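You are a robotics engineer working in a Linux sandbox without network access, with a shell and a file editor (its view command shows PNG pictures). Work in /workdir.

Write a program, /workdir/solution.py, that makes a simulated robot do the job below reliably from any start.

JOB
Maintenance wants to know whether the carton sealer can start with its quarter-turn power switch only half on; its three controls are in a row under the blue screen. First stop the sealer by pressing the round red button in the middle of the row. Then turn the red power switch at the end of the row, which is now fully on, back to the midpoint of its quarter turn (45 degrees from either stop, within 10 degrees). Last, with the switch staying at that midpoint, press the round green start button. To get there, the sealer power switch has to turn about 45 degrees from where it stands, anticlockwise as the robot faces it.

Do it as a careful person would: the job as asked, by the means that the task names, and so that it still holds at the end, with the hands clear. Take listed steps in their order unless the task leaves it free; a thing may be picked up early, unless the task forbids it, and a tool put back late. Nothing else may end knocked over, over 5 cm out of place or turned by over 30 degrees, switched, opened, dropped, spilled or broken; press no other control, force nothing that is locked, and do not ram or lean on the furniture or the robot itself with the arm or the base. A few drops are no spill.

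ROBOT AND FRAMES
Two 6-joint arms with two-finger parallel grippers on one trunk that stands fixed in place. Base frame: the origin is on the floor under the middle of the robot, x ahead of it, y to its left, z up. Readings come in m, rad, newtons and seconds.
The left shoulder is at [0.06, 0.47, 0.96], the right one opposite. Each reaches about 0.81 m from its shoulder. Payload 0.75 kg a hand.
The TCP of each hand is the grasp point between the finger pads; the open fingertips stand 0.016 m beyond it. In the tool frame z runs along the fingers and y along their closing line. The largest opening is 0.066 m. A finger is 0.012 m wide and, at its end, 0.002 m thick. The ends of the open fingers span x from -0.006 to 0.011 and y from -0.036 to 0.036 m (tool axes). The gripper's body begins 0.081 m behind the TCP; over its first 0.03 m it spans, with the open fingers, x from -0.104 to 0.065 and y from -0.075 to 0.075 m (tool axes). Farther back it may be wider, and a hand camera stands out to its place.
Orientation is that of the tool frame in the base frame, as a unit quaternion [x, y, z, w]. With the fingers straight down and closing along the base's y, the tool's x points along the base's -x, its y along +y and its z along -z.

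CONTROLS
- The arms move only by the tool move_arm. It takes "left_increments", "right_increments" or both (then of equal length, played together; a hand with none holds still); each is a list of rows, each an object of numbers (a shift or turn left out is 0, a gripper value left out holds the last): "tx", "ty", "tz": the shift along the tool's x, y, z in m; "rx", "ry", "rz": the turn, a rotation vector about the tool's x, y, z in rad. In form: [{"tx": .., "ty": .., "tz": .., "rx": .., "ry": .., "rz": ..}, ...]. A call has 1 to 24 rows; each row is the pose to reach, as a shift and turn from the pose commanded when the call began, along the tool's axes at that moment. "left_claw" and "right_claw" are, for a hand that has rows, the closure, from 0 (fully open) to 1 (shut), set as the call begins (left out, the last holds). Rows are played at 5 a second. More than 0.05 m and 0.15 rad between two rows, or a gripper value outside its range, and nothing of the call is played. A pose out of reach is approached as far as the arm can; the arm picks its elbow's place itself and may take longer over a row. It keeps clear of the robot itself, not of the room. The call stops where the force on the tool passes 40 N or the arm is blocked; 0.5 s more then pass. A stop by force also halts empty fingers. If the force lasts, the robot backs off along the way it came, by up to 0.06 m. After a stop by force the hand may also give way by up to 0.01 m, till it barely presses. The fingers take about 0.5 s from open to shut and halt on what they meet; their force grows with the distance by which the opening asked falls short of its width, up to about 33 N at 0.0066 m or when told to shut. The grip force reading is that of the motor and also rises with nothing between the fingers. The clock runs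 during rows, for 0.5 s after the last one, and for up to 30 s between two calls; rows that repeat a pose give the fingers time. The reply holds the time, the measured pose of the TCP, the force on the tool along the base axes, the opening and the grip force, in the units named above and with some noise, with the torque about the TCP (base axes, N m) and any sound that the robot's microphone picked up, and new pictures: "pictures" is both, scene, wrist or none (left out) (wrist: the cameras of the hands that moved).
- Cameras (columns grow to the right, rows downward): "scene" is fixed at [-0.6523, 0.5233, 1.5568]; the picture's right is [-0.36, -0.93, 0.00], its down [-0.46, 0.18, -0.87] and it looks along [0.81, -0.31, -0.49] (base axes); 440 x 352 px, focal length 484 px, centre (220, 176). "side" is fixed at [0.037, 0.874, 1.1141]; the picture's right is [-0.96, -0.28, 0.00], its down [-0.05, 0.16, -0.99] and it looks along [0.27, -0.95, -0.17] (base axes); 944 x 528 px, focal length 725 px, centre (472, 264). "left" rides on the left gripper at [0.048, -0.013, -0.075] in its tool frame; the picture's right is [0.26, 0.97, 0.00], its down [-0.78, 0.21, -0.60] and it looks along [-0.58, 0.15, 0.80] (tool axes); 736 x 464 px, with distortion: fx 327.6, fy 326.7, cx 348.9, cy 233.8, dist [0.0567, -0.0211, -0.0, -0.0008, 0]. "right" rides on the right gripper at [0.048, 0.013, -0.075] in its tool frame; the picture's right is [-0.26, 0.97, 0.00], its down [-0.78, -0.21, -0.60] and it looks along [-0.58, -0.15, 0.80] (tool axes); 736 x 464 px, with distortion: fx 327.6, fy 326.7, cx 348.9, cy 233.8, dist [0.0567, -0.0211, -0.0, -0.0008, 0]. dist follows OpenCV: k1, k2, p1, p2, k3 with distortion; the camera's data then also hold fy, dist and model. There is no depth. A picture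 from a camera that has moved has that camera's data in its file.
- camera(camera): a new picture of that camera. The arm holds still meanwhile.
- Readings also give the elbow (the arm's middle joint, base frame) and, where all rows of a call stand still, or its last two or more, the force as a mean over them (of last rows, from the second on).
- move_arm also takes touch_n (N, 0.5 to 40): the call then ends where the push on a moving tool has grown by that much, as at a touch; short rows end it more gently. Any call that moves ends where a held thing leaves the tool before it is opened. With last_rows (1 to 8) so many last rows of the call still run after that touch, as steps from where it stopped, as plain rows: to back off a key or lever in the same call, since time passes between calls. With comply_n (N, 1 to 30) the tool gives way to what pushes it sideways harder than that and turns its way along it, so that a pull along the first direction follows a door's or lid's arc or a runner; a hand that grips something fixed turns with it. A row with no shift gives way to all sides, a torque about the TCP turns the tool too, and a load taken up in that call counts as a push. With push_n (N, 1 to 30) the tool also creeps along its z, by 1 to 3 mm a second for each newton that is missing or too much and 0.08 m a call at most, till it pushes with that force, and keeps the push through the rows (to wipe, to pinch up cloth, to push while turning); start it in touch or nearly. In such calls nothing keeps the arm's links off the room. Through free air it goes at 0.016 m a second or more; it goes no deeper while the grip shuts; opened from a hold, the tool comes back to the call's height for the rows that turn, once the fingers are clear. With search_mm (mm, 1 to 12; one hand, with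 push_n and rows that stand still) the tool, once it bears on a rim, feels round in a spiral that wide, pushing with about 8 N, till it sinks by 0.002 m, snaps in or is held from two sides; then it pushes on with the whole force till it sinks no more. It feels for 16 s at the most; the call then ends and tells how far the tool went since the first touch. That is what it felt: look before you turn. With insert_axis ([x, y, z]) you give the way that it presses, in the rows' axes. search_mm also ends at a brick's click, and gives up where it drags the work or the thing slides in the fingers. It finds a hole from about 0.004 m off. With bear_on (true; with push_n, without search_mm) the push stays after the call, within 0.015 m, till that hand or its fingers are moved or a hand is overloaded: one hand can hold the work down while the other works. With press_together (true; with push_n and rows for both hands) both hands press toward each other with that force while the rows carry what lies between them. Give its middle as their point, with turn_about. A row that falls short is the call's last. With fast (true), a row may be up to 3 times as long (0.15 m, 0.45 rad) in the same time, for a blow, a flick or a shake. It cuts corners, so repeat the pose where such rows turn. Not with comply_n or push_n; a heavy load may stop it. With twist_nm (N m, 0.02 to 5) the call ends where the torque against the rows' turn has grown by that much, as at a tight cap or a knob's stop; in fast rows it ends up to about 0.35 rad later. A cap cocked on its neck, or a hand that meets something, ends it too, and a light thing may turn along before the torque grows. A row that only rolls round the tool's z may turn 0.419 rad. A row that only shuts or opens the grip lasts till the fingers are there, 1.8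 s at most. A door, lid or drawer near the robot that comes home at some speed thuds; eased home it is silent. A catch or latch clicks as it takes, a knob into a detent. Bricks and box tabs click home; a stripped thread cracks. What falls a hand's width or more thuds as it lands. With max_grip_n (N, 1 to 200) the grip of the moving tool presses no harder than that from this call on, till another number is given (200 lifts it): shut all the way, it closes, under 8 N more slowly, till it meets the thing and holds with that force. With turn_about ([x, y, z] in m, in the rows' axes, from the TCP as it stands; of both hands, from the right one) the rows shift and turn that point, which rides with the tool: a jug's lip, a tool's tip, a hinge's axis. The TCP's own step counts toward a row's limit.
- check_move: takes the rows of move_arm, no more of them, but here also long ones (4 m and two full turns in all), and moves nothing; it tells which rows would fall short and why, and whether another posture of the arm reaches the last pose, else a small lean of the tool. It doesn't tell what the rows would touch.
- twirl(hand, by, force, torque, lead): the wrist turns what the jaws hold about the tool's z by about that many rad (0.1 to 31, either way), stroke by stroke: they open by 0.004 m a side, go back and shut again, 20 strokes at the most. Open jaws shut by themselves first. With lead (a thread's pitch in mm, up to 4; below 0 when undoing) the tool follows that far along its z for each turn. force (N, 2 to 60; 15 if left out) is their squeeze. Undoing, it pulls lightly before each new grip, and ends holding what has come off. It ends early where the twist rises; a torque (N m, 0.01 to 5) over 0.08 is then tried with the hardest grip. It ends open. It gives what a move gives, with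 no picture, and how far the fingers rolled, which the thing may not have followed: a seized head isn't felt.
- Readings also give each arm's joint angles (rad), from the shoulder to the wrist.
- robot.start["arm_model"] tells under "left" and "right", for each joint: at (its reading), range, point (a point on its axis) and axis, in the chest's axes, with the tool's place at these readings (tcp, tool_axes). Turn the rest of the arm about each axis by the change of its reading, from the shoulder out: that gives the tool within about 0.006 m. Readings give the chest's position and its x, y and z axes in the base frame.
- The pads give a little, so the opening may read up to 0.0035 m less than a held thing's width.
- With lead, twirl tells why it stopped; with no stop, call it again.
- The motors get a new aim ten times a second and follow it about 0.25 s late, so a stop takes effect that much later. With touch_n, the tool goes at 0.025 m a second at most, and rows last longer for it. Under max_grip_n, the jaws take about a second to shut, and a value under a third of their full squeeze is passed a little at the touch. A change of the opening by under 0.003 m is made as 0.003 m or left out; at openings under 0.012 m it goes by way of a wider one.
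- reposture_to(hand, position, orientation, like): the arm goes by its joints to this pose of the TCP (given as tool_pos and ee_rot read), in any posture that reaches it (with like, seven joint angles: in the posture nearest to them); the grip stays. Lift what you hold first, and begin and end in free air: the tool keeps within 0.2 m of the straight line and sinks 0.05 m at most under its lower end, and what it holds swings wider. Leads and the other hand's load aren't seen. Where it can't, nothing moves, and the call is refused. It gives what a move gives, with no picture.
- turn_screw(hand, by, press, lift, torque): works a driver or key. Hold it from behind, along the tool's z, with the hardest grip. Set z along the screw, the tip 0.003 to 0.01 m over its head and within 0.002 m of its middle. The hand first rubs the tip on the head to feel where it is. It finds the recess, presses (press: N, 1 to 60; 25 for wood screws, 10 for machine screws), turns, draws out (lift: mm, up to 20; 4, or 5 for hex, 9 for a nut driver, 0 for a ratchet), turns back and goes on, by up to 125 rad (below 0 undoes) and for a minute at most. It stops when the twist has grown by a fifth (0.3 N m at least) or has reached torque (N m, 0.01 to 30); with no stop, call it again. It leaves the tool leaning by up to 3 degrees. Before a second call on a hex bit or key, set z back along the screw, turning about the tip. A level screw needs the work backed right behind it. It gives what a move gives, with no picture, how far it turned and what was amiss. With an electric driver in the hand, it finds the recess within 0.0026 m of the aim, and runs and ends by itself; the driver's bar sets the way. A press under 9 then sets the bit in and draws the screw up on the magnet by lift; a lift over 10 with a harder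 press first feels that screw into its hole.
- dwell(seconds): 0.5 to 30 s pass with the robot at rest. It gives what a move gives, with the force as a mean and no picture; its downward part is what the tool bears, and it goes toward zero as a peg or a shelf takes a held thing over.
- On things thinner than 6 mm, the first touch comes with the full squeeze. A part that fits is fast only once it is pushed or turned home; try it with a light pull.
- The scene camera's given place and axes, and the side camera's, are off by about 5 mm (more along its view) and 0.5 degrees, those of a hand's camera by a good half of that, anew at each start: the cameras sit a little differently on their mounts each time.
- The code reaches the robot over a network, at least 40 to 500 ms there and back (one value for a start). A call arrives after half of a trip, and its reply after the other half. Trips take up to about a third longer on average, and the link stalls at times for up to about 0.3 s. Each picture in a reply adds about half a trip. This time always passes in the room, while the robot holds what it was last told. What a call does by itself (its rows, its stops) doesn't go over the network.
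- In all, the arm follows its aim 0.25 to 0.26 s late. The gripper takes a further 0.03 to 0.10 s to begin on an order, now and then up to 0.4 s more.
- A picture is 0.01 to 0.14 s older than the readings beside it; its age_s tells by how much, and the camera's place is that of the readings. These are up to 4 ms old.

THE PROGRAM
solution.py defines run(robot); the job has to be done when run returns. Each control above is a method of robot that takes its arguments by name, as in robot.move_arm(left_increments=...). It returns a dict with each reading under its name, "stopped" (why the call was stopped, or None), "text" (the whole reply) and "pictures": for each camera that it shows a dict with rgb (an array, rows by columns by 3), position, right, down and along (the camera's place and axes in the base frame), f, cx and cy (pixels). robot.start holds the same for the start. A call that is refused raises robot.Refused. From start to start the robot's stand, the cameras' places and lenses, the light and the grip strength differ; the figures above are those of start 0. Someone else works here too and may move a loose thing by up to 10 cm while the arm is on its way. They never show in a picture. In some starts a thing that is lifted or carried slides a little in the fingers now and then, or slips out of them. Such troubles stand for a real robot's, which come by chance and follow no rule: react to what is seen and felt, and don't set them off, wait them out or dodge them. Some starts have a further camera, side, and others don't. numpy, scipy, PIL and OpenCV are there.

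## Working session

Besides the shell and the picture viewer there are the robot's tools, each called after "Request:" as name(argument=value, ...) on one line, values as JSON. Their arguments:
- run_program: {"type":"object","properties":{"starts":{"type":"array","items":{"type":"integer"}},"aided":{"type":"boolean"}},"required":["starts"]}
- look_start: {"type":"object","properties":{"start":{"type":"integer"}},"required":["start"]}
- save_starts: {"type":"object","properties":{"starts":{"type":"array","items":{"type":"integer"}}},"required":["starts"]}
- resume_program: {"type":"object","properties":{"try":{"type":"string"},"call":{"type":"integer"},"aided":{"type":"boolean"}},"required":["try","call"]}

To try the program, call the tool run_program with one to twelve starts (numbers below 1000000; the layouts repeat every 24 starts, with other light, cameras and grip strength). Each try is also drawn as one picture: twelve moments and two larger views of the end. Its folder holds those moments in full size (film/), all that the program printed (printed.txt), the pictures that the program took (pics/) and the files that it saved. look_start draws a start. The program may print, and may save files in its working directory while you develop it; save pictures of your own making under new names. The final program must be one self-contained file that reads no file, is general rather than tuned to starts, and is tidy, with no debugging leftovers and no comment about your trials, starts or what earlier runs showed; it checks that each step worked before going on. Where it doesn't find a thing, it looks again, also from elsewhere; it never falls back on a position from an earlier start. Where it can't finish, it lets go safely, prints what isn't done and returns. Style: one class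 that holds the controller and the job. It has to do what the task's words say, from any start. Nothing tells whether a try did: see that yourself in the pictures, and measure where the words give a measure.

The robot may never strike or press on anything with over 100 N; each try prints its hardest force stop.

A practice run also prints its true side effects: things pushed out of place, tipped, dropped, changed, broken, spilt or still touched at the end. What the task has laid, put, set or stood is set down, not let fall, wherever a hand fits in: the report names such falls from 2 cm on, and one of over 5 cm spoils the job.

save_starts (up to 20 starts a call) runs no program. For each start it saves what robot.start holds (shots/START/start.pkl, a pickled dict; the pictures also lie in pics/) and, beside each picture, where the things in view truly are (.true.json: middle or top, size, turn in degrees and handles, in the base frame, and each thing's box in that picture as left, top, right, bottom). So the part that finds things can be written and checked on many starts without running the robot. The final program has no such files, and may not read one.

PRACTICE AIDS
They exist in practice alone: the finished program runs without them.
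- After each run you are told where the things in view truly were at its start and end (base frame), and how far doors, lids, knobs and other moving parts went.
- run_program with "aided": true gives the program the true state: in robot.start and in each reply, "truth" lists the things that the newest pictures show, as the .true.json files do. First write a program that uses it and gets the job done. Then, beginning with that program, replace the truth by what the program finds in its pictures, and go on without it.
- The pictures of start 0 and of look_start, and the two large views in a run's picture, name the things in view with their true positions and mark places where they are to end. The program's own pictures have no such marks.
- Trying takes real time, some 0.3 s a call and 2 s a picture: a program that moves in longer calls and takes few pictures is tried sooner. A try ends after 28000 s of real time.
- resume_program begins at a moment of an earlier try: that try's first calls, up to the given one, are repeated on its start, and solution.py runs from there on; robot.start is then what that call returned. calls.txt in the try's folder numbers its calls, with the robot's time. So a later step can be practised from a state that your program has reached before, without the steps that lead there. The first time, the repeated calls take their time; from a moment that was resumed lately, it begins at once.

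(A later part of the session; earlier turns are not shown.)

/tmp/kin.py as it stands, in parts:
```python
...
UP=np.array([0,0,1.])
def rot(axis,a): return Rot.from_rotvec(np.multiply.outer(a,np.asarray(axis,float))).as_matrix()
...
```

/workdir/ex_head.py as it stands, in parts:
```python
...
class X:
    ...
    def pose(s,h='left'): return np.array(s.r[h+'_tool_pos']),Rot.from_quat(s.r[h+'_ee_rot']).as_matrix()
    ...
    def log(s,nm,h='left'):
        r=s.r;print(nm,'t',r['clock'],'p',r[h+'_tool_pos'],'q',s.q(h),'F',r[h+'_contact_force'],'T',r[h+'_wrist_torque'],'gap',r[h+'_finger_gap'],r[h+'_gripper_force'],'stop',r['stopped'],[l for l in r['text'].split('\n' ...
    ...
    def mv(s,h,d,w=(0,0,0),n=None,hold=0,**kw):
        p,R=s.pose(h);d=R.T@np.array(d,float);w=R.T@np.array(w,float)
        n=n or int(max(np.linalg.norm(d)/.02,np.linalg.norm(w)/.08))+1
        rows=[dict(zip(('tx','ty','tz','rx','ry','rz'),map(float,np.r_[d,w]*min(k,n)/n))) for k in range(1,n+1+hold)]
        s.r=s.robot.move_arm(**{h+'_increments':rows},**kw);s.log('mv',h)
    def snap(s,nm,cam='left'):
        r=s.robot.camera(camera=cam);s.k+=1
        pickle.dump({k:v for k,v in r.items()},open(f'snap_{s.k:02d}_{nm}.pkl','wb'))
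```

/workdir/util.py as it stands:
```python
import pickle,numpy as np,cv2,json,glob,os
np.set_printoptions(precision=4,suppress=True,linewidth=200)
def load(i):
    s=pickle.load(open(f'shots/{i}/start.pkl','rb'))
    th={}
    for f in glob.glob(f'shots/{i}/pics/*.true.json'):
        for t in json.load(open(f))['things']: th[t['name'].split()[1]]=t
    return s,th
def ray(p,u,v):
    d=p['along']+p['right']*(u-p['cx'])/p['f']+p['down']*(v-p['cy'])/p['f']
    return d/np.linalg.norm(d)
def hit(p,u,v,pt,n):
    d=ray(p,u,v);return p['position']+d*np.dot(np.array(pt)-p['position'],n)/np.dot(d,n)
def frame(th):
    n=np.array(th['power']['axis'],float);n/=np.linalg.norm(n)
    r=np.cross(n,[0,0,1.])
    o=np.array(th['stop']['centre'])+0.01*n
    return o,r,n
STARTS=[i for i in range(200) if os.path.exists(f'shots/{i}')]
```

View /workdir/z.png

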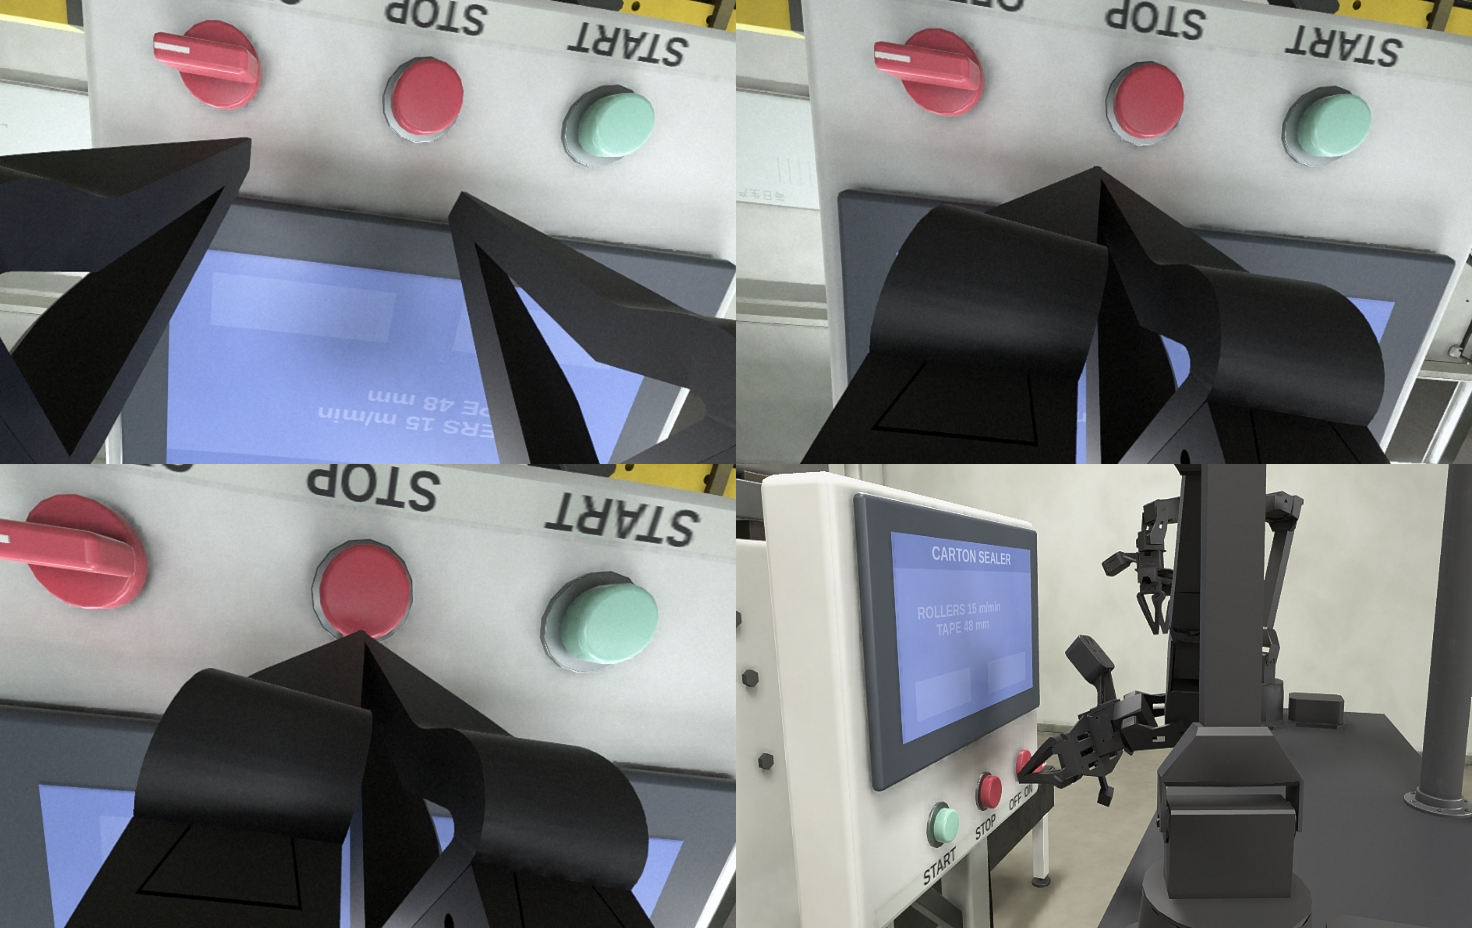

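```bash
cd /workdir; cat > ex_body.py <<'E'
def run(robot):
    x=X(robot);x.r=robot.dwell(seconds=.5);x.log('dwell')
    n=np.array([1.,0,0]);r=np.cross(n,UP);o=np.array([.369,.265,.885])
    def tr(): print('     ',[(t['name'][7:12],t['now']) for t in x.r.get('truth',[])])
    x.mv('left',n*.008);tr()
    for k in range(12):
        x.mv('left',n*.003,hold=2,pictures='wrist');tr()
        if x.r['left_contact_force'][0]<-22: break
    x.snap('pressed','side')
    x.mv('left',-n*.04,pictures='both');tr()
    x.mv('left',n*.06,touch_n=12,pictures='both');tr()
    x.mv('left',-n*.04,pictures='both');tr()
E
cat kin.py ex_head.py ex_body.py > solution.py
```

```text
(no output)
```

Request:
resume_program(try="runs/003_start0", call=14, aided=true)

```text
start 0: the program ran to its end; ended at 36 s after 17 calls; force stops 0; side effects: none; picture: runs/004_start0/film.png
truly, at the start (base frame, m): sealer stop button middle [0.359, 0.265, 0.885], slid to -0.0 (shut 0.0, open 0.004); sealer power switch middle [0.355, 0.158, 0.885], turned to 90.0 degrees (shut 0.0, open 90.0); sealer start button middle [0.359, 0.368, 0.885], slid to -0.0 (shut 0.0, open 0.004)
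truly, at the end (base frame, m): sealer stop button middle [0.359, 0.265, 0.885], slid to -0.0 (shut 0.0, open 0.004); sealer power switch middle [0.355, 0.158, 0.885], turned to 90.0 degrees (shut 0.0, open 90.0); sealer start button middle [0.359, 0.368, 0.885], slid to -0.0 (shut 0.0, open 0.004)
truly, parts that move: sealer stop button slides from 0 (shut) to 4 (open) mm: -0 at the start, -0 to 4 on the way, -0 at the end; sealer power switch turns from 0 (shut) to 90 (open) degrees: 90 at the start, 90 to 90 on the way, 90 at the end; sealer start button slides from 0 (shut) to 4 (open) mm: -0 at the start, -0 to -0 on the way, -0 at the end
   2.564  1.367 -0.974 -0.52 ] F [-5.9, 6.5, 5.0] T [0.04, -0.27, 0.31] gap 0.0 25.8 stop None ["left joints allow a turn about the tool's z of: [2.443, -3.491]"]
      [('stop ', -0.0), ('power', 90.0), ('start', -0.0)]
mv t 27.4 p [0.3463, 0.2683, 0.8984] q [ 1.091  0.113  2.559  1.358 -0.969 -0.52 ] F [-8.0, 7.1, 5.0] T [0.08, -0.26, 0.26] gap 0.0 25.8 stop None ["left joints allow a turn about the tool's z of: [2.443, -3.491]"]
      [('stop ', 0.0002), ('power', 90.0), ('start', -0.0)]
mv t 28.6 p [0.3493, 0.2681, 0.8985] q [ 1.079  0.117  2.553  1.347 -0.963 -0.52 ] F [-11.4, 8.5, 6.7] T [0.06, -0.32, 0.3] gap 0.0 25.8 stop None ["left joints allow a turn about the tool's z of: [2.443, -3.491]", 'heard: click']
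      [('stop ', 0.0032), ('power', 90.0), ('start', -0.0)]
mv t 29.8 p [0.3506, 0.2679, 0.8983] q [ 1.075  0.119  2.552  1.342 -0.96  -0.52 ] F [-20.5, 11.5, 10.2] T [0.19, -0.44, 0.13] gap 0.0 25.0 stop None ["left joints allow a turn about the tool's z of: [2.443, -3.491]"]
      [('stop ', 0.004), ('power', 90.0), ('start', -0.0)]
mv t 31.1 p [0.3509, 0.2678, 0.8982] q [ 1.073  0.119  2.55   1.342 -0.958 -0.52 ] F [-29.0, 11.3, 12.6] T [0.2, -0.51, 0.31] gap 0.0 25.5 stop None ["left joints allow a turn about the tool's z of: [2.443, -3.491]"]
      [('stop ', 0.004), ('power', 90.0), ('start', -0.0)]
mv t 32.2 p [0.3198, 0.2658, 0.8929] q [ 1.201  0.115  2.588  1.449 -1.016 -0.511] F [5.3, -8.3, -8.5] T [-0.02, 0.3, -0.29] gap 0.0 25.6 stop None ["left joints allow a turn about the tool's z of: [2.443, -3.491]"]
      [('stop ', -0.0), ('power', 90.0), ('start', -0.0)]
mv t 34.5 p [0.3475, 0.2684, 0.8974] q [ 1.087  0.119  2.555  1.358 -0.965 -0.518] F [0.4, -0.5, 1.4] T [-0.06, 0.27, -0.26] gap 0.0 25.5 stop stopped in row 3 (left hand): the force on the tool changed by as much as was asked; the commanded pose now lies on the row's line, as far along as the tool got ["left joints allow a turn about the tool's z of: [2.443, -3.491]", 'heard: click', "stopped in row 3 (left hand): the force on the tool changed by as much as was asked; the commanded pose now lies on the row's line, as far along as the tool got"]
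      [('stop ', 0.0017), ('power', 90.0), ('start', -0.0)]
mv t 35.8 p [0.3067, 0.2668, 0.8931] q [ 1.257  0.105  2.606  1.497 -1.04  -0.511] F [5.9, -9.5, -10.3] T [0.0, 0.34, -0.28] gap 0.0 25.2 stop None ["left joints allow a turn about the tool's z of: [2.443, -3.491]"]
      [('stop ', -0.0), ('power', 90.0), ('start', -0.0)]
```

```bash
cd /workdir; cut -c1-210 runs/004_start0/printed.txt | grep -v "^    "; ls runs/004_start0/pics | grep png
```

```text
dwell t 16.9 p [0.3175, 0.2652, 0.9009] q [ 1.215  0.087  2.594  1.461 -1.026 -0.513] F [0.0, 0.7, 4.6] T [0.05, -0.22, 0.04] gap 0.0 25.3 stop None []
mv t 17.7 p [0.3237, 0.2678, 0.8997] q [ 1.183  0.091  2.592  1.435 -1.012 -0.513] F [-5.0, 4.3, 5.0] T [0.11, -0.24, 0.27] gap 0.0 25.9 stop None ["left joints allow a turn about the tool's z of: [2.443, -3.49
mv t 18.8 p [0.3261, 0.2682, 0.8985] q [ 1.173  0.096  2.59   1.426 -1.007 -0.513] F [-6.1, 7.7, 5.3] T [0.06, -0.28, 0.27] gap 0.0 25.7 stop None ["left joints allow a turn about the tool's z of: [2.443, -3.49
mv t 20.1 p [0.3294, 0.2686, 0.8982] q [ 1.159  0.099  2.587  1.414 -1.002 -0.513] F [-5.5, 7.8, 5.4] T [0.06, -0.27, 0.25] gap 0.0 25.8 stop None ["left joints allow a turn about the tool's z of: [2.443, -3.49
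mv t 21.3 p [0.3317, 0.2683, 0.8986] q [ 1.15   0.101  2.58   1.408 -0.997 -0.517] F [-5.9, 7.0, 2.8] T [0.03, -0.27, 0.29] gap 0.0 25.5 stop None ["left joints allow a turn about the tool's z of: [2.443, -3.49
mv t 22.5 p [0.3355, 0.2691, 0.8985] q [ 1.133  0.103  2.578  1.391 -0.99  -0.517] F [-6.6, 8.6, 4.8] T [0.05, -0.27, 0.25] gap 0.0 25.7 stop None ["left joints allow a turn about the tool's z of: [2.443, -3.49
mv t 23.7 p [0.3377, 0.2684, 0.8985] q [ 1.124  0.106  2.573  1.386 -0.984 -0.518] F [-6.5, 6.7, 4.8] T [0.04, -0.27, 0.3] gap 0.0 26.0 stop None ["left joints allow a turn about the tool's z of: [2.443, -3.491
mv t 25.0 p [0.3407, 0.2685, 0.8991] q [ 1.112  0.106  2.567  1.375 -0.977 -0.52 ] F [-6.0, 8.9, 5.0] T [0.05, -0.23, 0.28] gap 0.0 26.1 stop None ["left joints allow a turn about the tool's z of: [2.443, -3.49
mv t 26.2 p [0.3438, 0.2685, 0.8988] q [ 1.101  0.11   2.564  1.367 -0.974 -0.52 ] F [-5.9, 6.5, 5.0] T [0.04, -0.27, 0.31] gap 0.0 25.8 stop None ["left joints allow a turn about the tool's z of: [2.443, -3.49
mv t 27.4 p [0.3463, 0.2683, 0.8984] q [ 1.091  0.113  2.559  1.358 -0.969 -0.52 ] F [-8.0, 7.1, 5.0] T [0.08, -0.26, 0.26] gap 0.0 25.8 stop None ["left joints allow a turn about the tool's z of: [2.443, -3.49
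mv t 28.6 p [0.3493, 0.2681, 0.8985] q [ 1.079  0.117  2.553  1.347 -0.963 -0.52 ] F [-11.4, 8.5, 6.7] T [0.06, -0.32, 0.3] gap 0.0 25.8 stop None ["left joints allow a turn about the tool's z of: [2.443, -3.49
mv t 29.8 p [0.3506, 0.2679, 0.8983] q [ 1.075  0.119  2.552  1.342 -0.96  -0.52 ] F [-20.5, 11.5, 10.2] T [0.19, -0.44, 0.13] gap 0.0 25.0 stop None ["left joints allow a turn about the tool's z of: [2.443, -3
mv t 31.1 p [0.3509, 0.2678, 0.8982] q [ 1.073  0.119  2.55   1.342 -0.958 -0.52 ] F [-29.0, 11.3, 12.6] T [0.2, -0.51, 0.31] gap 0.0 25.5 stop None ["left joints allow a turn about the tool's z of: [2.443, -3.
mv t 32.2 p [0.3198, 0.2658, 0.8929] q [ 1.201  0.115  2.588  1.449 -1.016 -0.511] F [5.3, -8.3, -8.5] T [-0.02, 0.3, -0.29] gap 0.0 25.6 stop None ["left joints allow a turn about the tool's z of: [2.443, -3.4
mv t 34.5 p [0.3475, 0.2684, 0.8974] q [ 1.087  0.119  2.555  1.358 -0.965 -0.518] F [0.4, -0.5, 1.4] T [-0.06, 0.27, -0.26] gap 0.0 25.5 stop stopped in row 3 (left hand): the force on the tool changed by as m
mv t 35.8 p [0.3067, 0.2668, 0.8931] q [ 1.257  0.105  2.606  1.497 -1.04  -0.511] F [5.9, -9.5, -10.3] T [0.0, 0.34, -0.28] gap 0.0 25.2 stop None ["left joints allow a turn about the tool's z of: [2.443, -3.4
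017_side.png
021_left.png
022_left.png
023_left.png
024_left.png
026_left.png
027_left.png
028_left.png
029_left.png
030_left.png
032_left.png
033_left.png
034_side.png
035_left.png
035_scene.png
036_left.png
036_scene.png
037_left.png
037_scene.png
```

```bash
cd /workdir; python3 -c "
import cv2,numpy as np
d='runs/004_start0/pics/'
a=[cv2.imread(d+f) for f in ('028_left.png','033_left.png','037_left.png')]+[cv2.resize(cv2.imread(d+'034_side.png'),(736,464))]
cv2.imwrite('z.png',np.vstack([np.hstack(a[:2]),np.hstack(a[2:])]))
"
cat > ex_body.py <<'E'
def run(robot):
    x=X(robot);x.r=robot.dwell(seconds=.5);x.log('dwell')
    n=np.array([1.,0,0]);r=np.cross(n,UP);o=np.array([.369,.265,.885])
    def tr(): print('     ',[(t['name'][7:12],t['now']) for t in x.r.get('truth',[])])
    R0=rot(r,-np.radians(25))@np.stack([-UP,np.cross(n,-UP),n],1)
    c=o+r*.107-n*.011-R0[:,2]*.016+[-.006,0,.004]
    def to(p,R,**kw):
        pp,RR=x.pose();x.mv('left',p-pp,Rot.from_matrix(R@RR.T).as_rotvec(),**kw);print('   err',p-x.pose()[0]);tr()
    to(c-R0[:,2]*.06,R0,left_claw=0,pictures='wrist')
    to(c-R0[:,2]*.035,R0,pictures='wrist')
    to(c-R0[:,2]*.015,R0,pictures='wrist')
    to(c,R0,pictures='wrist');x.snap('a','side')
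    x.mv('left',[0,0,0],n=4,left_claw=1,pictures='wrist');tr()
    for k in range(3):
        x.mv('left',[0,0,0],-n*np.radians(15),pictures='wrist');tr();print(Rot.from_matrix(x.pose()[1]@R0.T).as_rotvec()*57.3)
    x.snap('b','side')
    x.mv('left',[0,0,0],n=4,left_claw=0,pictures='wrist');tr()
    x.mv('left',-x.pose()[1][:,2]*.05,pictures='wrist');tr()
    to(o+r*.03-n*.016-R0[:,2]*.09,R0,pictures='wrist')
E
cat kin.py ex_head.py ex_body.py > solution.py
```

```text
(no output)
```

View /workdir/z.png

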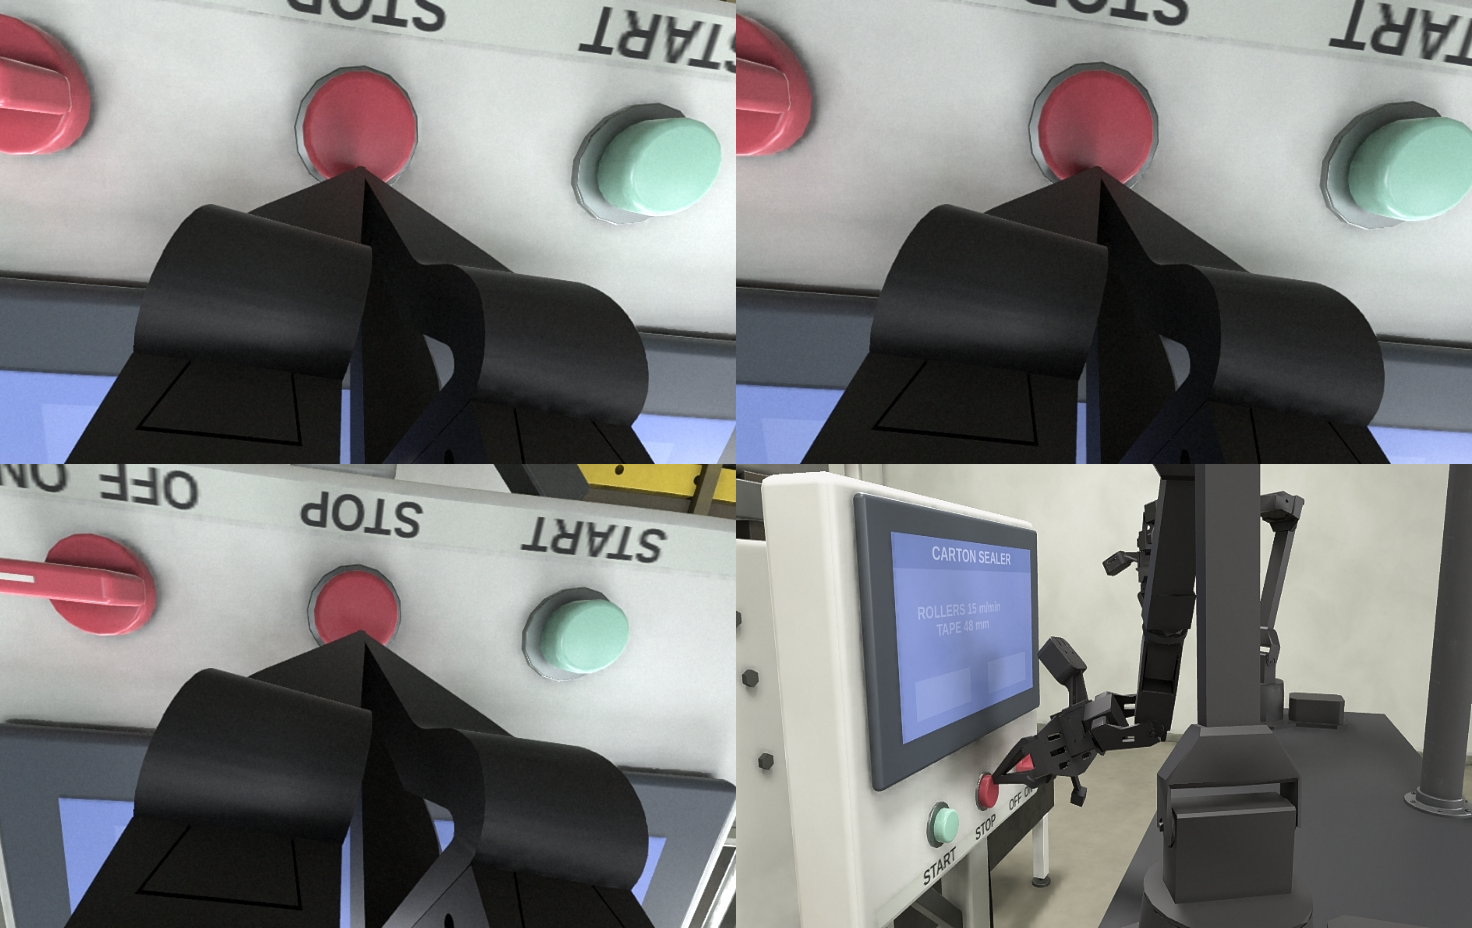

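Request:
resume_program(try="runs/003_start0", call=9, aided=true)

```text
start 0: the program ran to its end; ended at 31 s after 14 calls; force stops 0; side effects: none; picture: runs/005_start0/film.png
truly, at the start (base frame, m): sealer stop button middle [0.359, 0.265, 0.885], slid to -0.0 (shut 0.0, open 0.004); sealer power switch middle [0.355, 0.158, 0.885], turned to 90.0 degrees (shut 0.0, open 90.0); sealer start button middle [0.359, 0.368, 0.885], slid to -0.0 (shut 0.0, open 0.004)
truly, at the end (base frame, m): sealer stop button middle [0.359, 0.265, 0.885], slid to -0.0 (shut 0.0, open 0.004); sealer power switch middle [0.355, 0.158, 0.885], turned to 90.0 degrees (shut 0.0, open 90.0); sealer start button middle [0.359, 0.368, 0.885], slid to -0.0 (shut 0.0, open 0.004)
truly, parts that move: sealer stop button slides from 0 (shut) to 4 (open) mm: -0 at the start, -0 to -0 on the way, -0 at the end; sealer power switch turns from 0 (shut) to 90 (open) degrees: 90 at the start, 71.4 to 90 on the way, 90 at the end; sealer start button slides from 0 (shut) to 4 (open) mm: -0 at the start, -0 to -0 on the way, -0 at the end
s allow a turn about the tool's z of: [2.269, -3.665]"]
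   err [0.0001 0.0015 0.    ]
      [('stop ', -0.0), ('power', 90.0), ('start', -0.0)]
mv t 18.3 p [0.3367, 0.1587, 0.8955] q [ 1.272  0.326  2.201  1.6   -1.045 -0.693] F [-5.0, 11.5, 5.7] T [0.07, -0.18, 0.31] gap 0.0659 0.0 stop None ["left joints allow a turn about the tool's z of: [2.269, -3.665]"]
   err [ 0.0008 -0.0007  0.0003]
      [('stop ', -0.0), ('power', 90.0), ('start', -0.0)]
mv t 20.4 p [0.3375, 0.151, 0.8997] q [ 1.274  0.325  2.187  1.588 -1.04  -0.681] F [-0.3, -3.3, 6.5] T [-0.1, 0.17, -0.27] gap 0.0 26.0 stop None ["left joints allow a turn about the tool's z of: [2.269, -3.665]"]
      [('stop ', -0.0), ('power', 71.4), ('start', -0.0)]
mv t 22.0 p [0.3388, 0.1529, 0.8958] q [ 1.253  0.309  2.262  1.435 -0.991 -0.335] F [-2.8, -5.7, 2.9] T [0.08, -0.47, 0.35] gap 0.0 25.8 stop None ["left joints allow a turn about the tool's z of: [2.618, -3.316]"]
      [('stop ', -0.0), ('power', 90.0), ('start', -0.0)]
[-15.182   -0.6128  -0.1311]
mv t 23.4 p [0.3404, 0.1559, 0.8949] q [ 1.227  0.3    2.334  1.258 -0.981  0.047] F [0.0, -5.7, 0.5] T [-0.02, -0.16, 0.19] gap 0.0 25.8 stop None ["left joints allow a turn about the tool's z of: [2.967, -2.967]"]
      [('stop ', -0.0), ('power', 90.0), ('start', -0.0)]
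[-30.0664  -0.4596   0.7855]
mv t 24.8 p [0.3388, 0.1544, 0.8969] q [ 1.204  0.304  2.4    1.056 -1.012  0.45 ] F [-0.3, -3.6, 6.2] T [0.07, 0.39, -0.05] gap 0.0 25.3 stop None ["left joints allow a turn about the tool's z of: [3.491, -2.618]"]
      [('stop ', -0.0), ('power', 90.0), ('start', -0.0)]
[-45.7807   0.2622   0.4285]
mv t 26.7 p [0.3353, 0.1407, 0.9132] q [ 1.22   0.286  2.389  1.011 -1.038  0.456] F [-0.4, -2.1, 15.5] T [-0.02, -0.27, -0.39] gap 0.0632 0.1 stop None ["left joints allow a turn about the tool's z of: [3.491, -2.618]"]
      [('stop ', -0.0), ('power', 90.0), ('start', -0.0)]
mv t 27.9 p [0.2941, 0.1706, 0.8998] q [ 1.354  0.237  2.496  1.206 -1.075  0.426] F [3.7, -9.7, -10.8] T [0.04, 0.34, -0.23] gap 0.0659 0.0 stop None ["left joints allow a turn about the tool's z of: [3.491, -1.92]"]
      [('stop ', -0.0), ('power', 90.0), ('start', -0.0)]
mv t 30.7 p [0.2721, 0.2352, 0.9256] q [ 1.438  0.024  2.522  1.716 -1.134 -0.649] F [4.1, -8.8, -9.7] T [-0.16, 0.31, -0.31] gap 0.0659 0.0 stop None ["left joints allow a turn about the tool's z of: [2.269, -3.665]"]
   err [-0.0007 -0.0002 -0.0026]
      [('stop ', -0.0), ('power', 90.0), ('start', -0.0)]
```

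```bash
cd /workdir; cut -c1-170 runs/005_start0/printed.txt | head -12; python3 -c "
import cv2,numpy as np,glob
fs=sorted(glob.glob('runs/005_start0/pics/*.png'))
print(fs)
fs=[f for f in fs if 'left' in f][-11:]
a=[cv2.resize(cv2.imread(f),(552,348)) for f in fs]
for im,f in zip(a,fs): cv2.putText(im,f[-12:-9],(5,340),0,.7,(0,255,255),2)
while len(a)%3:a.append(a[0]*0)
cv2.imwrite('z.png',np.vstack([np.hstack(a[k:k+3]) for k in range(0,len(a),3)]))
"
```

```text
dwell t 13.9 p [0.2709, 0.2358, 0.921] q [ 1.443  0.042  2.519  1.724 -1.138 -0.649] F [1.5, 2.8, 3.6] T [-0.07, 0.24, -0.27] gap 0.0 25.8 stop None []
mv t 15.3 p [0.2811, 0.1606, 0.9206] q [ 1.44   0.218  2.246  1.763 -1.147 -0.754] F [-1.3, 10.3, 4.2] T [-0.16, 0.22, -0.33] gap 0.0659 0.1 stop None ["left joints allow
   err [ 0.002  -0.0026  0.0005]
      [('stop ', -0.0), ('power', 90.0), ('start', -0.0)]
mv t 16.3 p [0.3055, 0.1591, 0.9115] q [ 1.368  0.269  2.22   1.702 -1.117 -0.737] F [-4.8, 10.6, 5.0] T [0.11, -0.19, 0.29] gap 0.0659 0.1 stop None ["left joints allow 
   err [ 0.0003 -0.0011 -0.0009]
      [('stop ', -0.0), ('power', 90.0), ('start', -0.0)]
mv t 17.4 p [0.3238, 0.1565, 0.9021] q [ 1.312  0.304  2.204  1.642 -1.07  -0.71 ] F [-4.4, 10.1, 4.5] T [0.11, -0.21, 0.28] gap 0.0659 0.1 stop None ["left joints allow 
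   err [0.0001 0.0015 0.    ]
      [('stop ', -0.0), ('power', 90.0), ('start', -0.0)]
mv t 18.3 p [0.3367, 0.1587, 0.8955] q [ 1.272  0.326  2.201  1.6   -1.045 -0.693] F [-5.0, 11.5, 5.7] T [0.07, -0.18, 0.31] gap 0.0659 0.0 stop None ["left joints allow 
   err [ 0.0008 -0.0007  0.0003]
['runs/005_start0/pics/012_left.png', 'runs/005_start0/pics/014_left.png', 'runs/005_start0/pics/015_left.png', 'runs/005_start0/pics/017_left.png', 'runs/005_start0/pics/018_left.png', 'runs/005_start0/pics/019_side.png', 'runs/005_start0/pics/020_left.png', 'runs/005_start0/pics/021_left.png', 'runs/005_start0/pics/023_left.png', 'runs/005_start0/pics/024_left.png', 'runs/005_start0/pics/025_side.png', 'runs/005_start0/pics/026_left.png', 'runs/005_start0/pics/027_left.png', 'runs/005_start0/pics/029_left.png']
```

View /workdir/z.png

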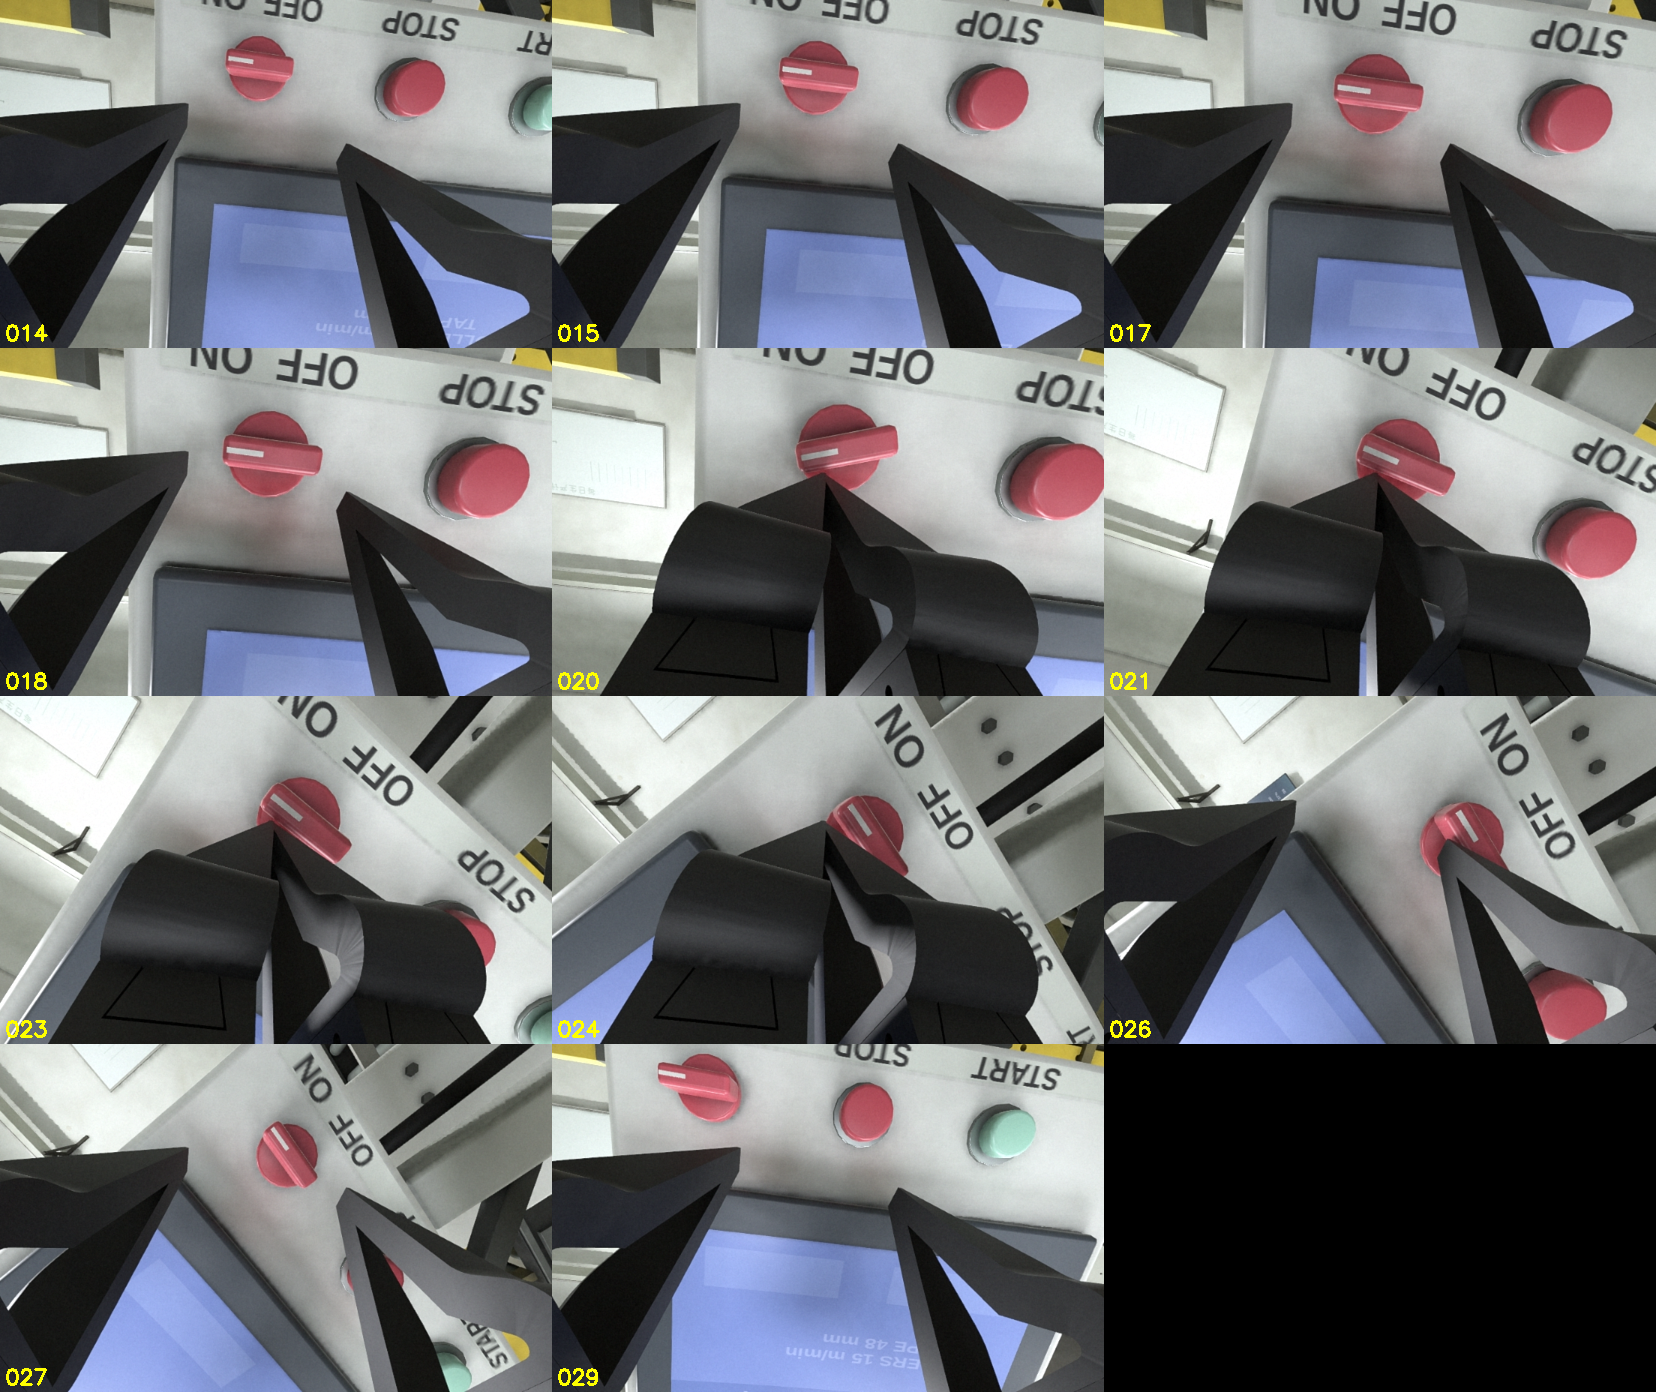

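```bash
cd /workdir; cat > c.py <<'E'
from util import *
from scipy.spatial.transform import Rotation as Rot
def proj(p,X):
    d=X-p['position'];return np.array([p['cx']+p['f']*(d@p['right'])/(d@p['along']),p['cy']+p['f']*(d@p['down'])/(d@p['along'])])
for i in STARTS[:38]:
    s,th=load(i);o,r,n=frame(th)
    p=s['pictures']['left'];R=Rot.from_quat(s['left_ee_rot']).as_matrix()
    print(i,R.T@(p['position']-s['left_tool_pos']),R.T@p['along'],p['f'],p['cx'],p['cy'],p['dist'][:2],p['rgb'].shape, end=' | ')
    for c in ('scene','side'):
        p=s['pictures'][c]
        for X in (o-.012*n,o-.012*n-.103*r,o-.012*n+[0,0,.13]-.02*r,o+[0,0,.035]+.05*r):
            u,v=proj(p,X).astype(int);print(','.join(map(str,p['rgb'][v,u])) if 0<=v<p['rgb'].shape[0] and 0<=u<p['rgb'].shape[1] else None,end=' ')
        print('dist' in p,end=' | ')
    print()
E
python3 c.py | cut -c1-250
```

```text
0 [ 0.0481 -0.0124 -0.074 ] [-0.5779  0.1536  0.8015] 327.6 348.9 233.8 [ 0.0567 -0.0211] (464, 736, 3) | 149,61,67 146,184,161 121,135,187 187,182,172 False | 160,70,76 154,197,175 124,140,195 188,185,178 False | 
1 [ 0.0479 -0.0136 -0.0741] [-0.5763  0.1543  0.8025] 327.6 348.9 233.8 [ 0.0567 -0.0211] (464, 736, 3) | 224,92,95 212,251,213 183,202,255 255,253,226 False | 158,69,74 140,187,161 123,143,194 185,190,175 False | 
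2 [ 0.0484 -0.0123 -0.0739] [-0.5771  0.1506  0.8027] 327.6 348.9 233.8 [ 0.0567 -0.0211] (464, 736, 3) | 241,117,118 230,255,223 134,142,186 199,180,162 False | 167,73,77 147,185,155 125,141,187 154,150,140 False | 
3 [ 0.0483 -0.0134 -0.074 ] [-0.5771  0.154   0.8021] 327.6 348.9 233.8 [ 0.0567 -0.0211] (464, 736, 3) | 190,102,110 189,231,213 118,135,190 183,182,176 False | 119,57,60 136,169,149 110,122,164 172,167,158 False | 
4 [ 0.0488 -0.0132 -0.0739] [-0.5774  0.1531  0.802 ] 327.6 348.9 233.8 [ 0.0567 -0.0211] (464, 736, 3) | 175,74,74 168,216,178 137,156,199 212,213,185 False | 176,88,84 171,217,179 132,150,190 214,210,184 False | 
5 [ 0.0482 -0.0121 -0.0742] [-0.576   0.1516  0.8033] 327.6 348.9 233.8 [ 0.0567 -0.0211] (464, 736, 3) | 178,74,84 148,197,176 126,149,212 159,157,148 False | 200,94,100 180,216,190 148,156,193 164,147,134 False | 
7 [ 0.0489 -0.0131 -0.0741] [-0.5777  0.1525  0.8019] 327.6 348.9 233.8 [ 0.0567 -0.0211] (464, 736, 3) | 178,76,83 164,210,182 135,154,208 190,187,170 False | 153,74,81 138,187,171 98,117,168 153,151,144 False | 
8 [ 0.0487 -0.013  -0.0739] [-0.5765  0.152   0.8028] 327.6 348.9 233.8 [ 0.0567 -0.0211] (464, 736, 3) | 159,72,77 134,175,154 123,145,199 188,185,177 False | 139,60,63 113,146,123 137,147,180 193,188,174 False | 
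9 [ 0.0487 -0.0125 -0.0739] [-0.5772  0.1521  0.8023] 327.6 348.9 233.8 [ 0.0567 -0.0211] (464, 736, 3) | 181,79,88 167,221,199 130,152,216 167,171,168 False | 225,111,125 207,255,247 131,158,226 181,181,179 False | 
10 [ 0.0488 -0.0122 -0.0739] [-0.5781  0.1511  0.8018] 327.6 348.9 233.8 [ 0.0567 -0.0211] (464, 736, 3) | 160,67,70 159,195,168 118,132,175 173,169,151 False | 145,75,76 146,190,165 104,121,160 162,163,151 False | 
11 [ 0.0483 -0.0136 -0.0741] [-0.5752  0.1557  0.803 ] 327.6 348.9 233.8 [ 0.0567 -0.0211] (464, 736, 3) | 170,80,88 153,201,183 135,154,207 209,212,210 False | 168,76,85 150,191,174 117,134,192 188,191,182 False | 
12 [ 0.0488 -0.0121 -0.0739] [-0.5755  0.1507  0.8038] 327.6 348.9 233.8 [ 0.0567 -0.0211] (464, 736, 3) | 238,116,125 224,252,244 181,209,254 249,251,243 False | 157,83,103 138,214,213 164,207,255 171,200,250 False | 
13 [ 0.0484 -0.0125 -0.0737] [-0.5767  0.1527  0.8025] 327.6 348.9 233.8 [ 0.0567 -0.0211] (464, 736, 3) | 169,71,77 155,196,170 128,144,196 184,183,171 False | 185,87,90 172,217,187 136,155,209 213,211,194 False | 
14 [ 0.0486 -0.013  -0.0741] [-0.576   0.1525  0.8031] 327.6 348.9 233.8 [ 0.0567 -0.0211] (464, 736, 3) | 165,121,111 136,143,126 147,146,180 184,175,164 False | 212,99,113 198,245,231 159,184,248 235,242,240 False | 
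16 [ 0.0487 -0.0122 -0.0741] [-0.5761  0.1514  0.8033] 327.6 348.9 233.8 [ 0.0567 -0.0211] (464, 736, 3) | 135,62,66 120,158,137 119,134,172 142,153,180 False | 197,85,87 176,224,185 47,44,41 231,229,207 False | 
17 [ 0.0477 -0.0123 -0.074 ] [-0.5764  0.1544  0.8024] 327.6 348.9 233.8 [ 0.0567 -0.0211] (464, 736, 3) | 215,87,95 210,236,216 171,181,235 240,230,219 False | 240,112,123 233,255,253 179,194,254 255,253,244 False | 
18 [ 0.0489 -0.0129 -0.0739] [-0.5762  0.1522  0.8029] 327.6 348.9 233.8 [ 0.0567 -0.0211] (464, 736, 3) | 213,124,139 237,254,253 188,220,254 253,252,252 False | 196,80,90 180,216,193 148,162,210 216,208,196 False | 
19 [ 0.0482 -0.0135 -0.074 ] [-0.577   0.1515  0.8025] 327.6 348.9 233.8 [ 0.0567 -0.0211] (464, 736, 3) | 211,93,96 181,224,191 158,176,229 228,225,207 False | 222,99,101 196,238,203 160,181,235 243,242,219 False | 
20 [ 0.0484 -0.012  -0.0742] [-0.5789  0.1519  0.801 ] 327.6 348.9 233.8 [ 0.0567 -0.0211] (464, 736, 3) | 221,96,104 188,243,209 146,169,229 254,254,245 False | 162,74,72 129,159,128 216,230,254 254,253,253 False | 
21 [ 0.0478 -0.0126 -0.0744] [-0.5745  0.1526  0.8041] 327.6 348.9 233.8 [ 0.0567 -0.0211] (464, 736, 3) | 193,90,95 178,214,188 144,157,199 174,184,216 False | 197,84,88 172,218,185 144,164,213 211,210,188 False | 
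22 [ 0.048  -0.0134 -0.0743] [-0.5764  0.1546  0.8023] 327.6 348.9 233.8 [ 0.0567 -0.0211] (464, 736, 3) | 177,72,76 163,202,168 79,77,76 181,169,152 False | 159,67,70 161,202,174 148,157,188 179,170,154 False | 
23 [ 0.0487 -0.0135 -0.0739] [-0.5767  0.1521  0.8027] 327.6 348.9 233.8 [ 0.0567 -0.0211] (464, 736, 3) | 245,128,134 207,251,226 141,161,217 248,247,232 False | 207,92,100 177,227,201 142,160,219 235,232,223 False | 
24 [ 0.048  -0.0135 -0.0738] [-0.5787  0.1535  0.8009] 327.6 348.9 233.8 [ 0.0567 -0.0211] (464, 736, 3) | 168,69,76 165,204,181 135,148,207 199,193,185 False | 151,71,77 191,238,213 134,153,218 215,209,202 False | 
25 [ 0.0487 -0.0127 -0.0741] [-0.5771  0.1535  0.8022] 327.6 348.9 233.8 [ 0.0567 -0.0211] (464, 736, 3) | 164,87,97 207,245,233 138,159,229 148,166,230 False | 185,82,98 163,218,198 142,164,234 214,218,217 False | 
26 [ 0.0487 -0.0127 -0.0741] [-0.5744  0.1513  0.8045] 327.6 348.9 233.8 [ 0.0567 -0.0211] (464, 736, 3) | 166,67,69 139,165,139 125,134,170 186,184,171 False | 235,106,106 195,229,194 193,203,238 243,242,234 False | 
27 [ 0.0479 -0.0119 -0.0738] [-0.5756  0.1522  0.8034] 327.6 348.9 233.8 [ 0.0567 -0.0211] (464, 736, 3) | 129,53,59 132,164,149 97,114,158 151,149,142 False | 140,63,69 143,190,169 120,145,205 183,190,184 False | 
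28 [ 0.0475 -0.0131 -0.0739] [-0.5774  0.1538  0.8018] 327.6 348.9 233.8 [ 0.0567 -0.0211] (464, 736, 3) | 138,57,65 145,192,180 95,111,168 144,145,139 False | 135,62,70 138,193,179 98,120,174 144,148,146 False | 
29 [ 0.0473 -0.0129 -0.0739] [-0.576   0.1521  0.8032] 327.6 348.9 233.8 [ 0.0567 -0.0211] (464, 736, 3) | 202,94,105 195,237,217 131,150,207 163,161,153 False | 195,99,101 173,211,186 196,202,233 194,180,173 False | 
30 [ 0.0487 -0.0126 -0.0738] [-0.5764  0.1515  0.803 ] 327.6 348.9 233.8 [ 0.0567 -0.0211] (464, 736, 3) | 178,80,96 162,217,204 127,154,227 195,205,205 False | 189,99,115 183,224,218 135,158,222 201,202,202 False | 
31 [ 0.0474 -0.0128 -0.074 ] [-0.5767  0.155   0.8021] 327.6 348.9 233.8 [ 0.0567 -0.0211] (464, 736, 3) | 182,78,77 175,211,174 147,162,209 215,207,182 False | 210,109,111 185,234,204 53,53,48 53,55,48 False | 
32 [ 0.0481 -0.0122 -0.0739] [-0.5788  0.1528  0.801 ] 327.6 348.9 233.8 [ 0.0567 -0.0211] (464, 736, 3) | 200,91,111 194,247,248 143,168,253 212,219,231 False | 230,130,152 219,239,242 163,182,242 229,228,236 False | 
33 [ 0.0479 -0.0128 -0.0741] [-0.576   0.1532  0.803 ] 327.6 348.9 233.8 [ 0.0567 -0.0211] (464, 736, 3) | 180,78,93 181,226,214 139,157,225 204,207,209 False | 157,72,91 171,225,219 132,158,237 186,198,209 False | 
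34 [ 0.0487 -0.0132 -0.0739] [-0.5769  0.153   0.8023] 327.6 348.9 233.8 [ 0.0567 -0.0211] (464, 736, 3) | 182,75,80 170,210,182 136,150,204 208,203,187 False | 214,111,112 212,253,222 148,164,207 217,212,189 False | 
35 [ 0.0483 -0.0121 -0.074 ] [-0.5759  0.1533  0.803 ] 327.6 348.9 233.8 [ 0.0567 -0.0211] (464, 736, 3) | 202,107,112 205,251,231 133,154,208 152,167,207 False | 180,76,83 164,207,179 120,137,182 199,198,182 False | 
36 [ 0.0489 -0.0129 -0.074 ] [-0.5777  0.1514  0.8021] 327.6 348.9 233.8 [ 0.0567 -0.0211] (464, 736, 3) | 158,72,81 156,210,189 62,78,112 184,197,191 False | 145,61,68 141,184,160 102,121,167 160,162,155 False | 
37 [ 0.0486 -0.0135 -0.0738] [-0.5777  0.1528  0.8018] 327.6 348.9 233.8 [ 0.0567 -0.0211] (464, 736, 3) | 170,69,70 148,176,145 154,170,214 94,101,114 False | 197,92,96 179,214,188 154,165,212 221,211,202 False | 
38 [ 0.0484 -0.0123 -0.0741] [-0.5746  0.1537  0.8039] 327.6 348.9 233.8 [ 0.0567 -0.0211] (464, 736, 3) | 109,53,54 115,137,121 121,137,191 186,183,174 False | 168,72,75 167,197,174 143,147,189 201,177,162 False | 
39 [ 0.0473 -0.0128 -0.0742] [-0.5754  0.1547  0.803 ] 327.6 348.9 233.8 [ 0.0567 -0.0211] (464, 736, 3) | 204,95,112 189,243,233 161,191,252 228,241,240 False | 251,139,152 205,255,244 161,191,255 231,238,233 False | 
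```

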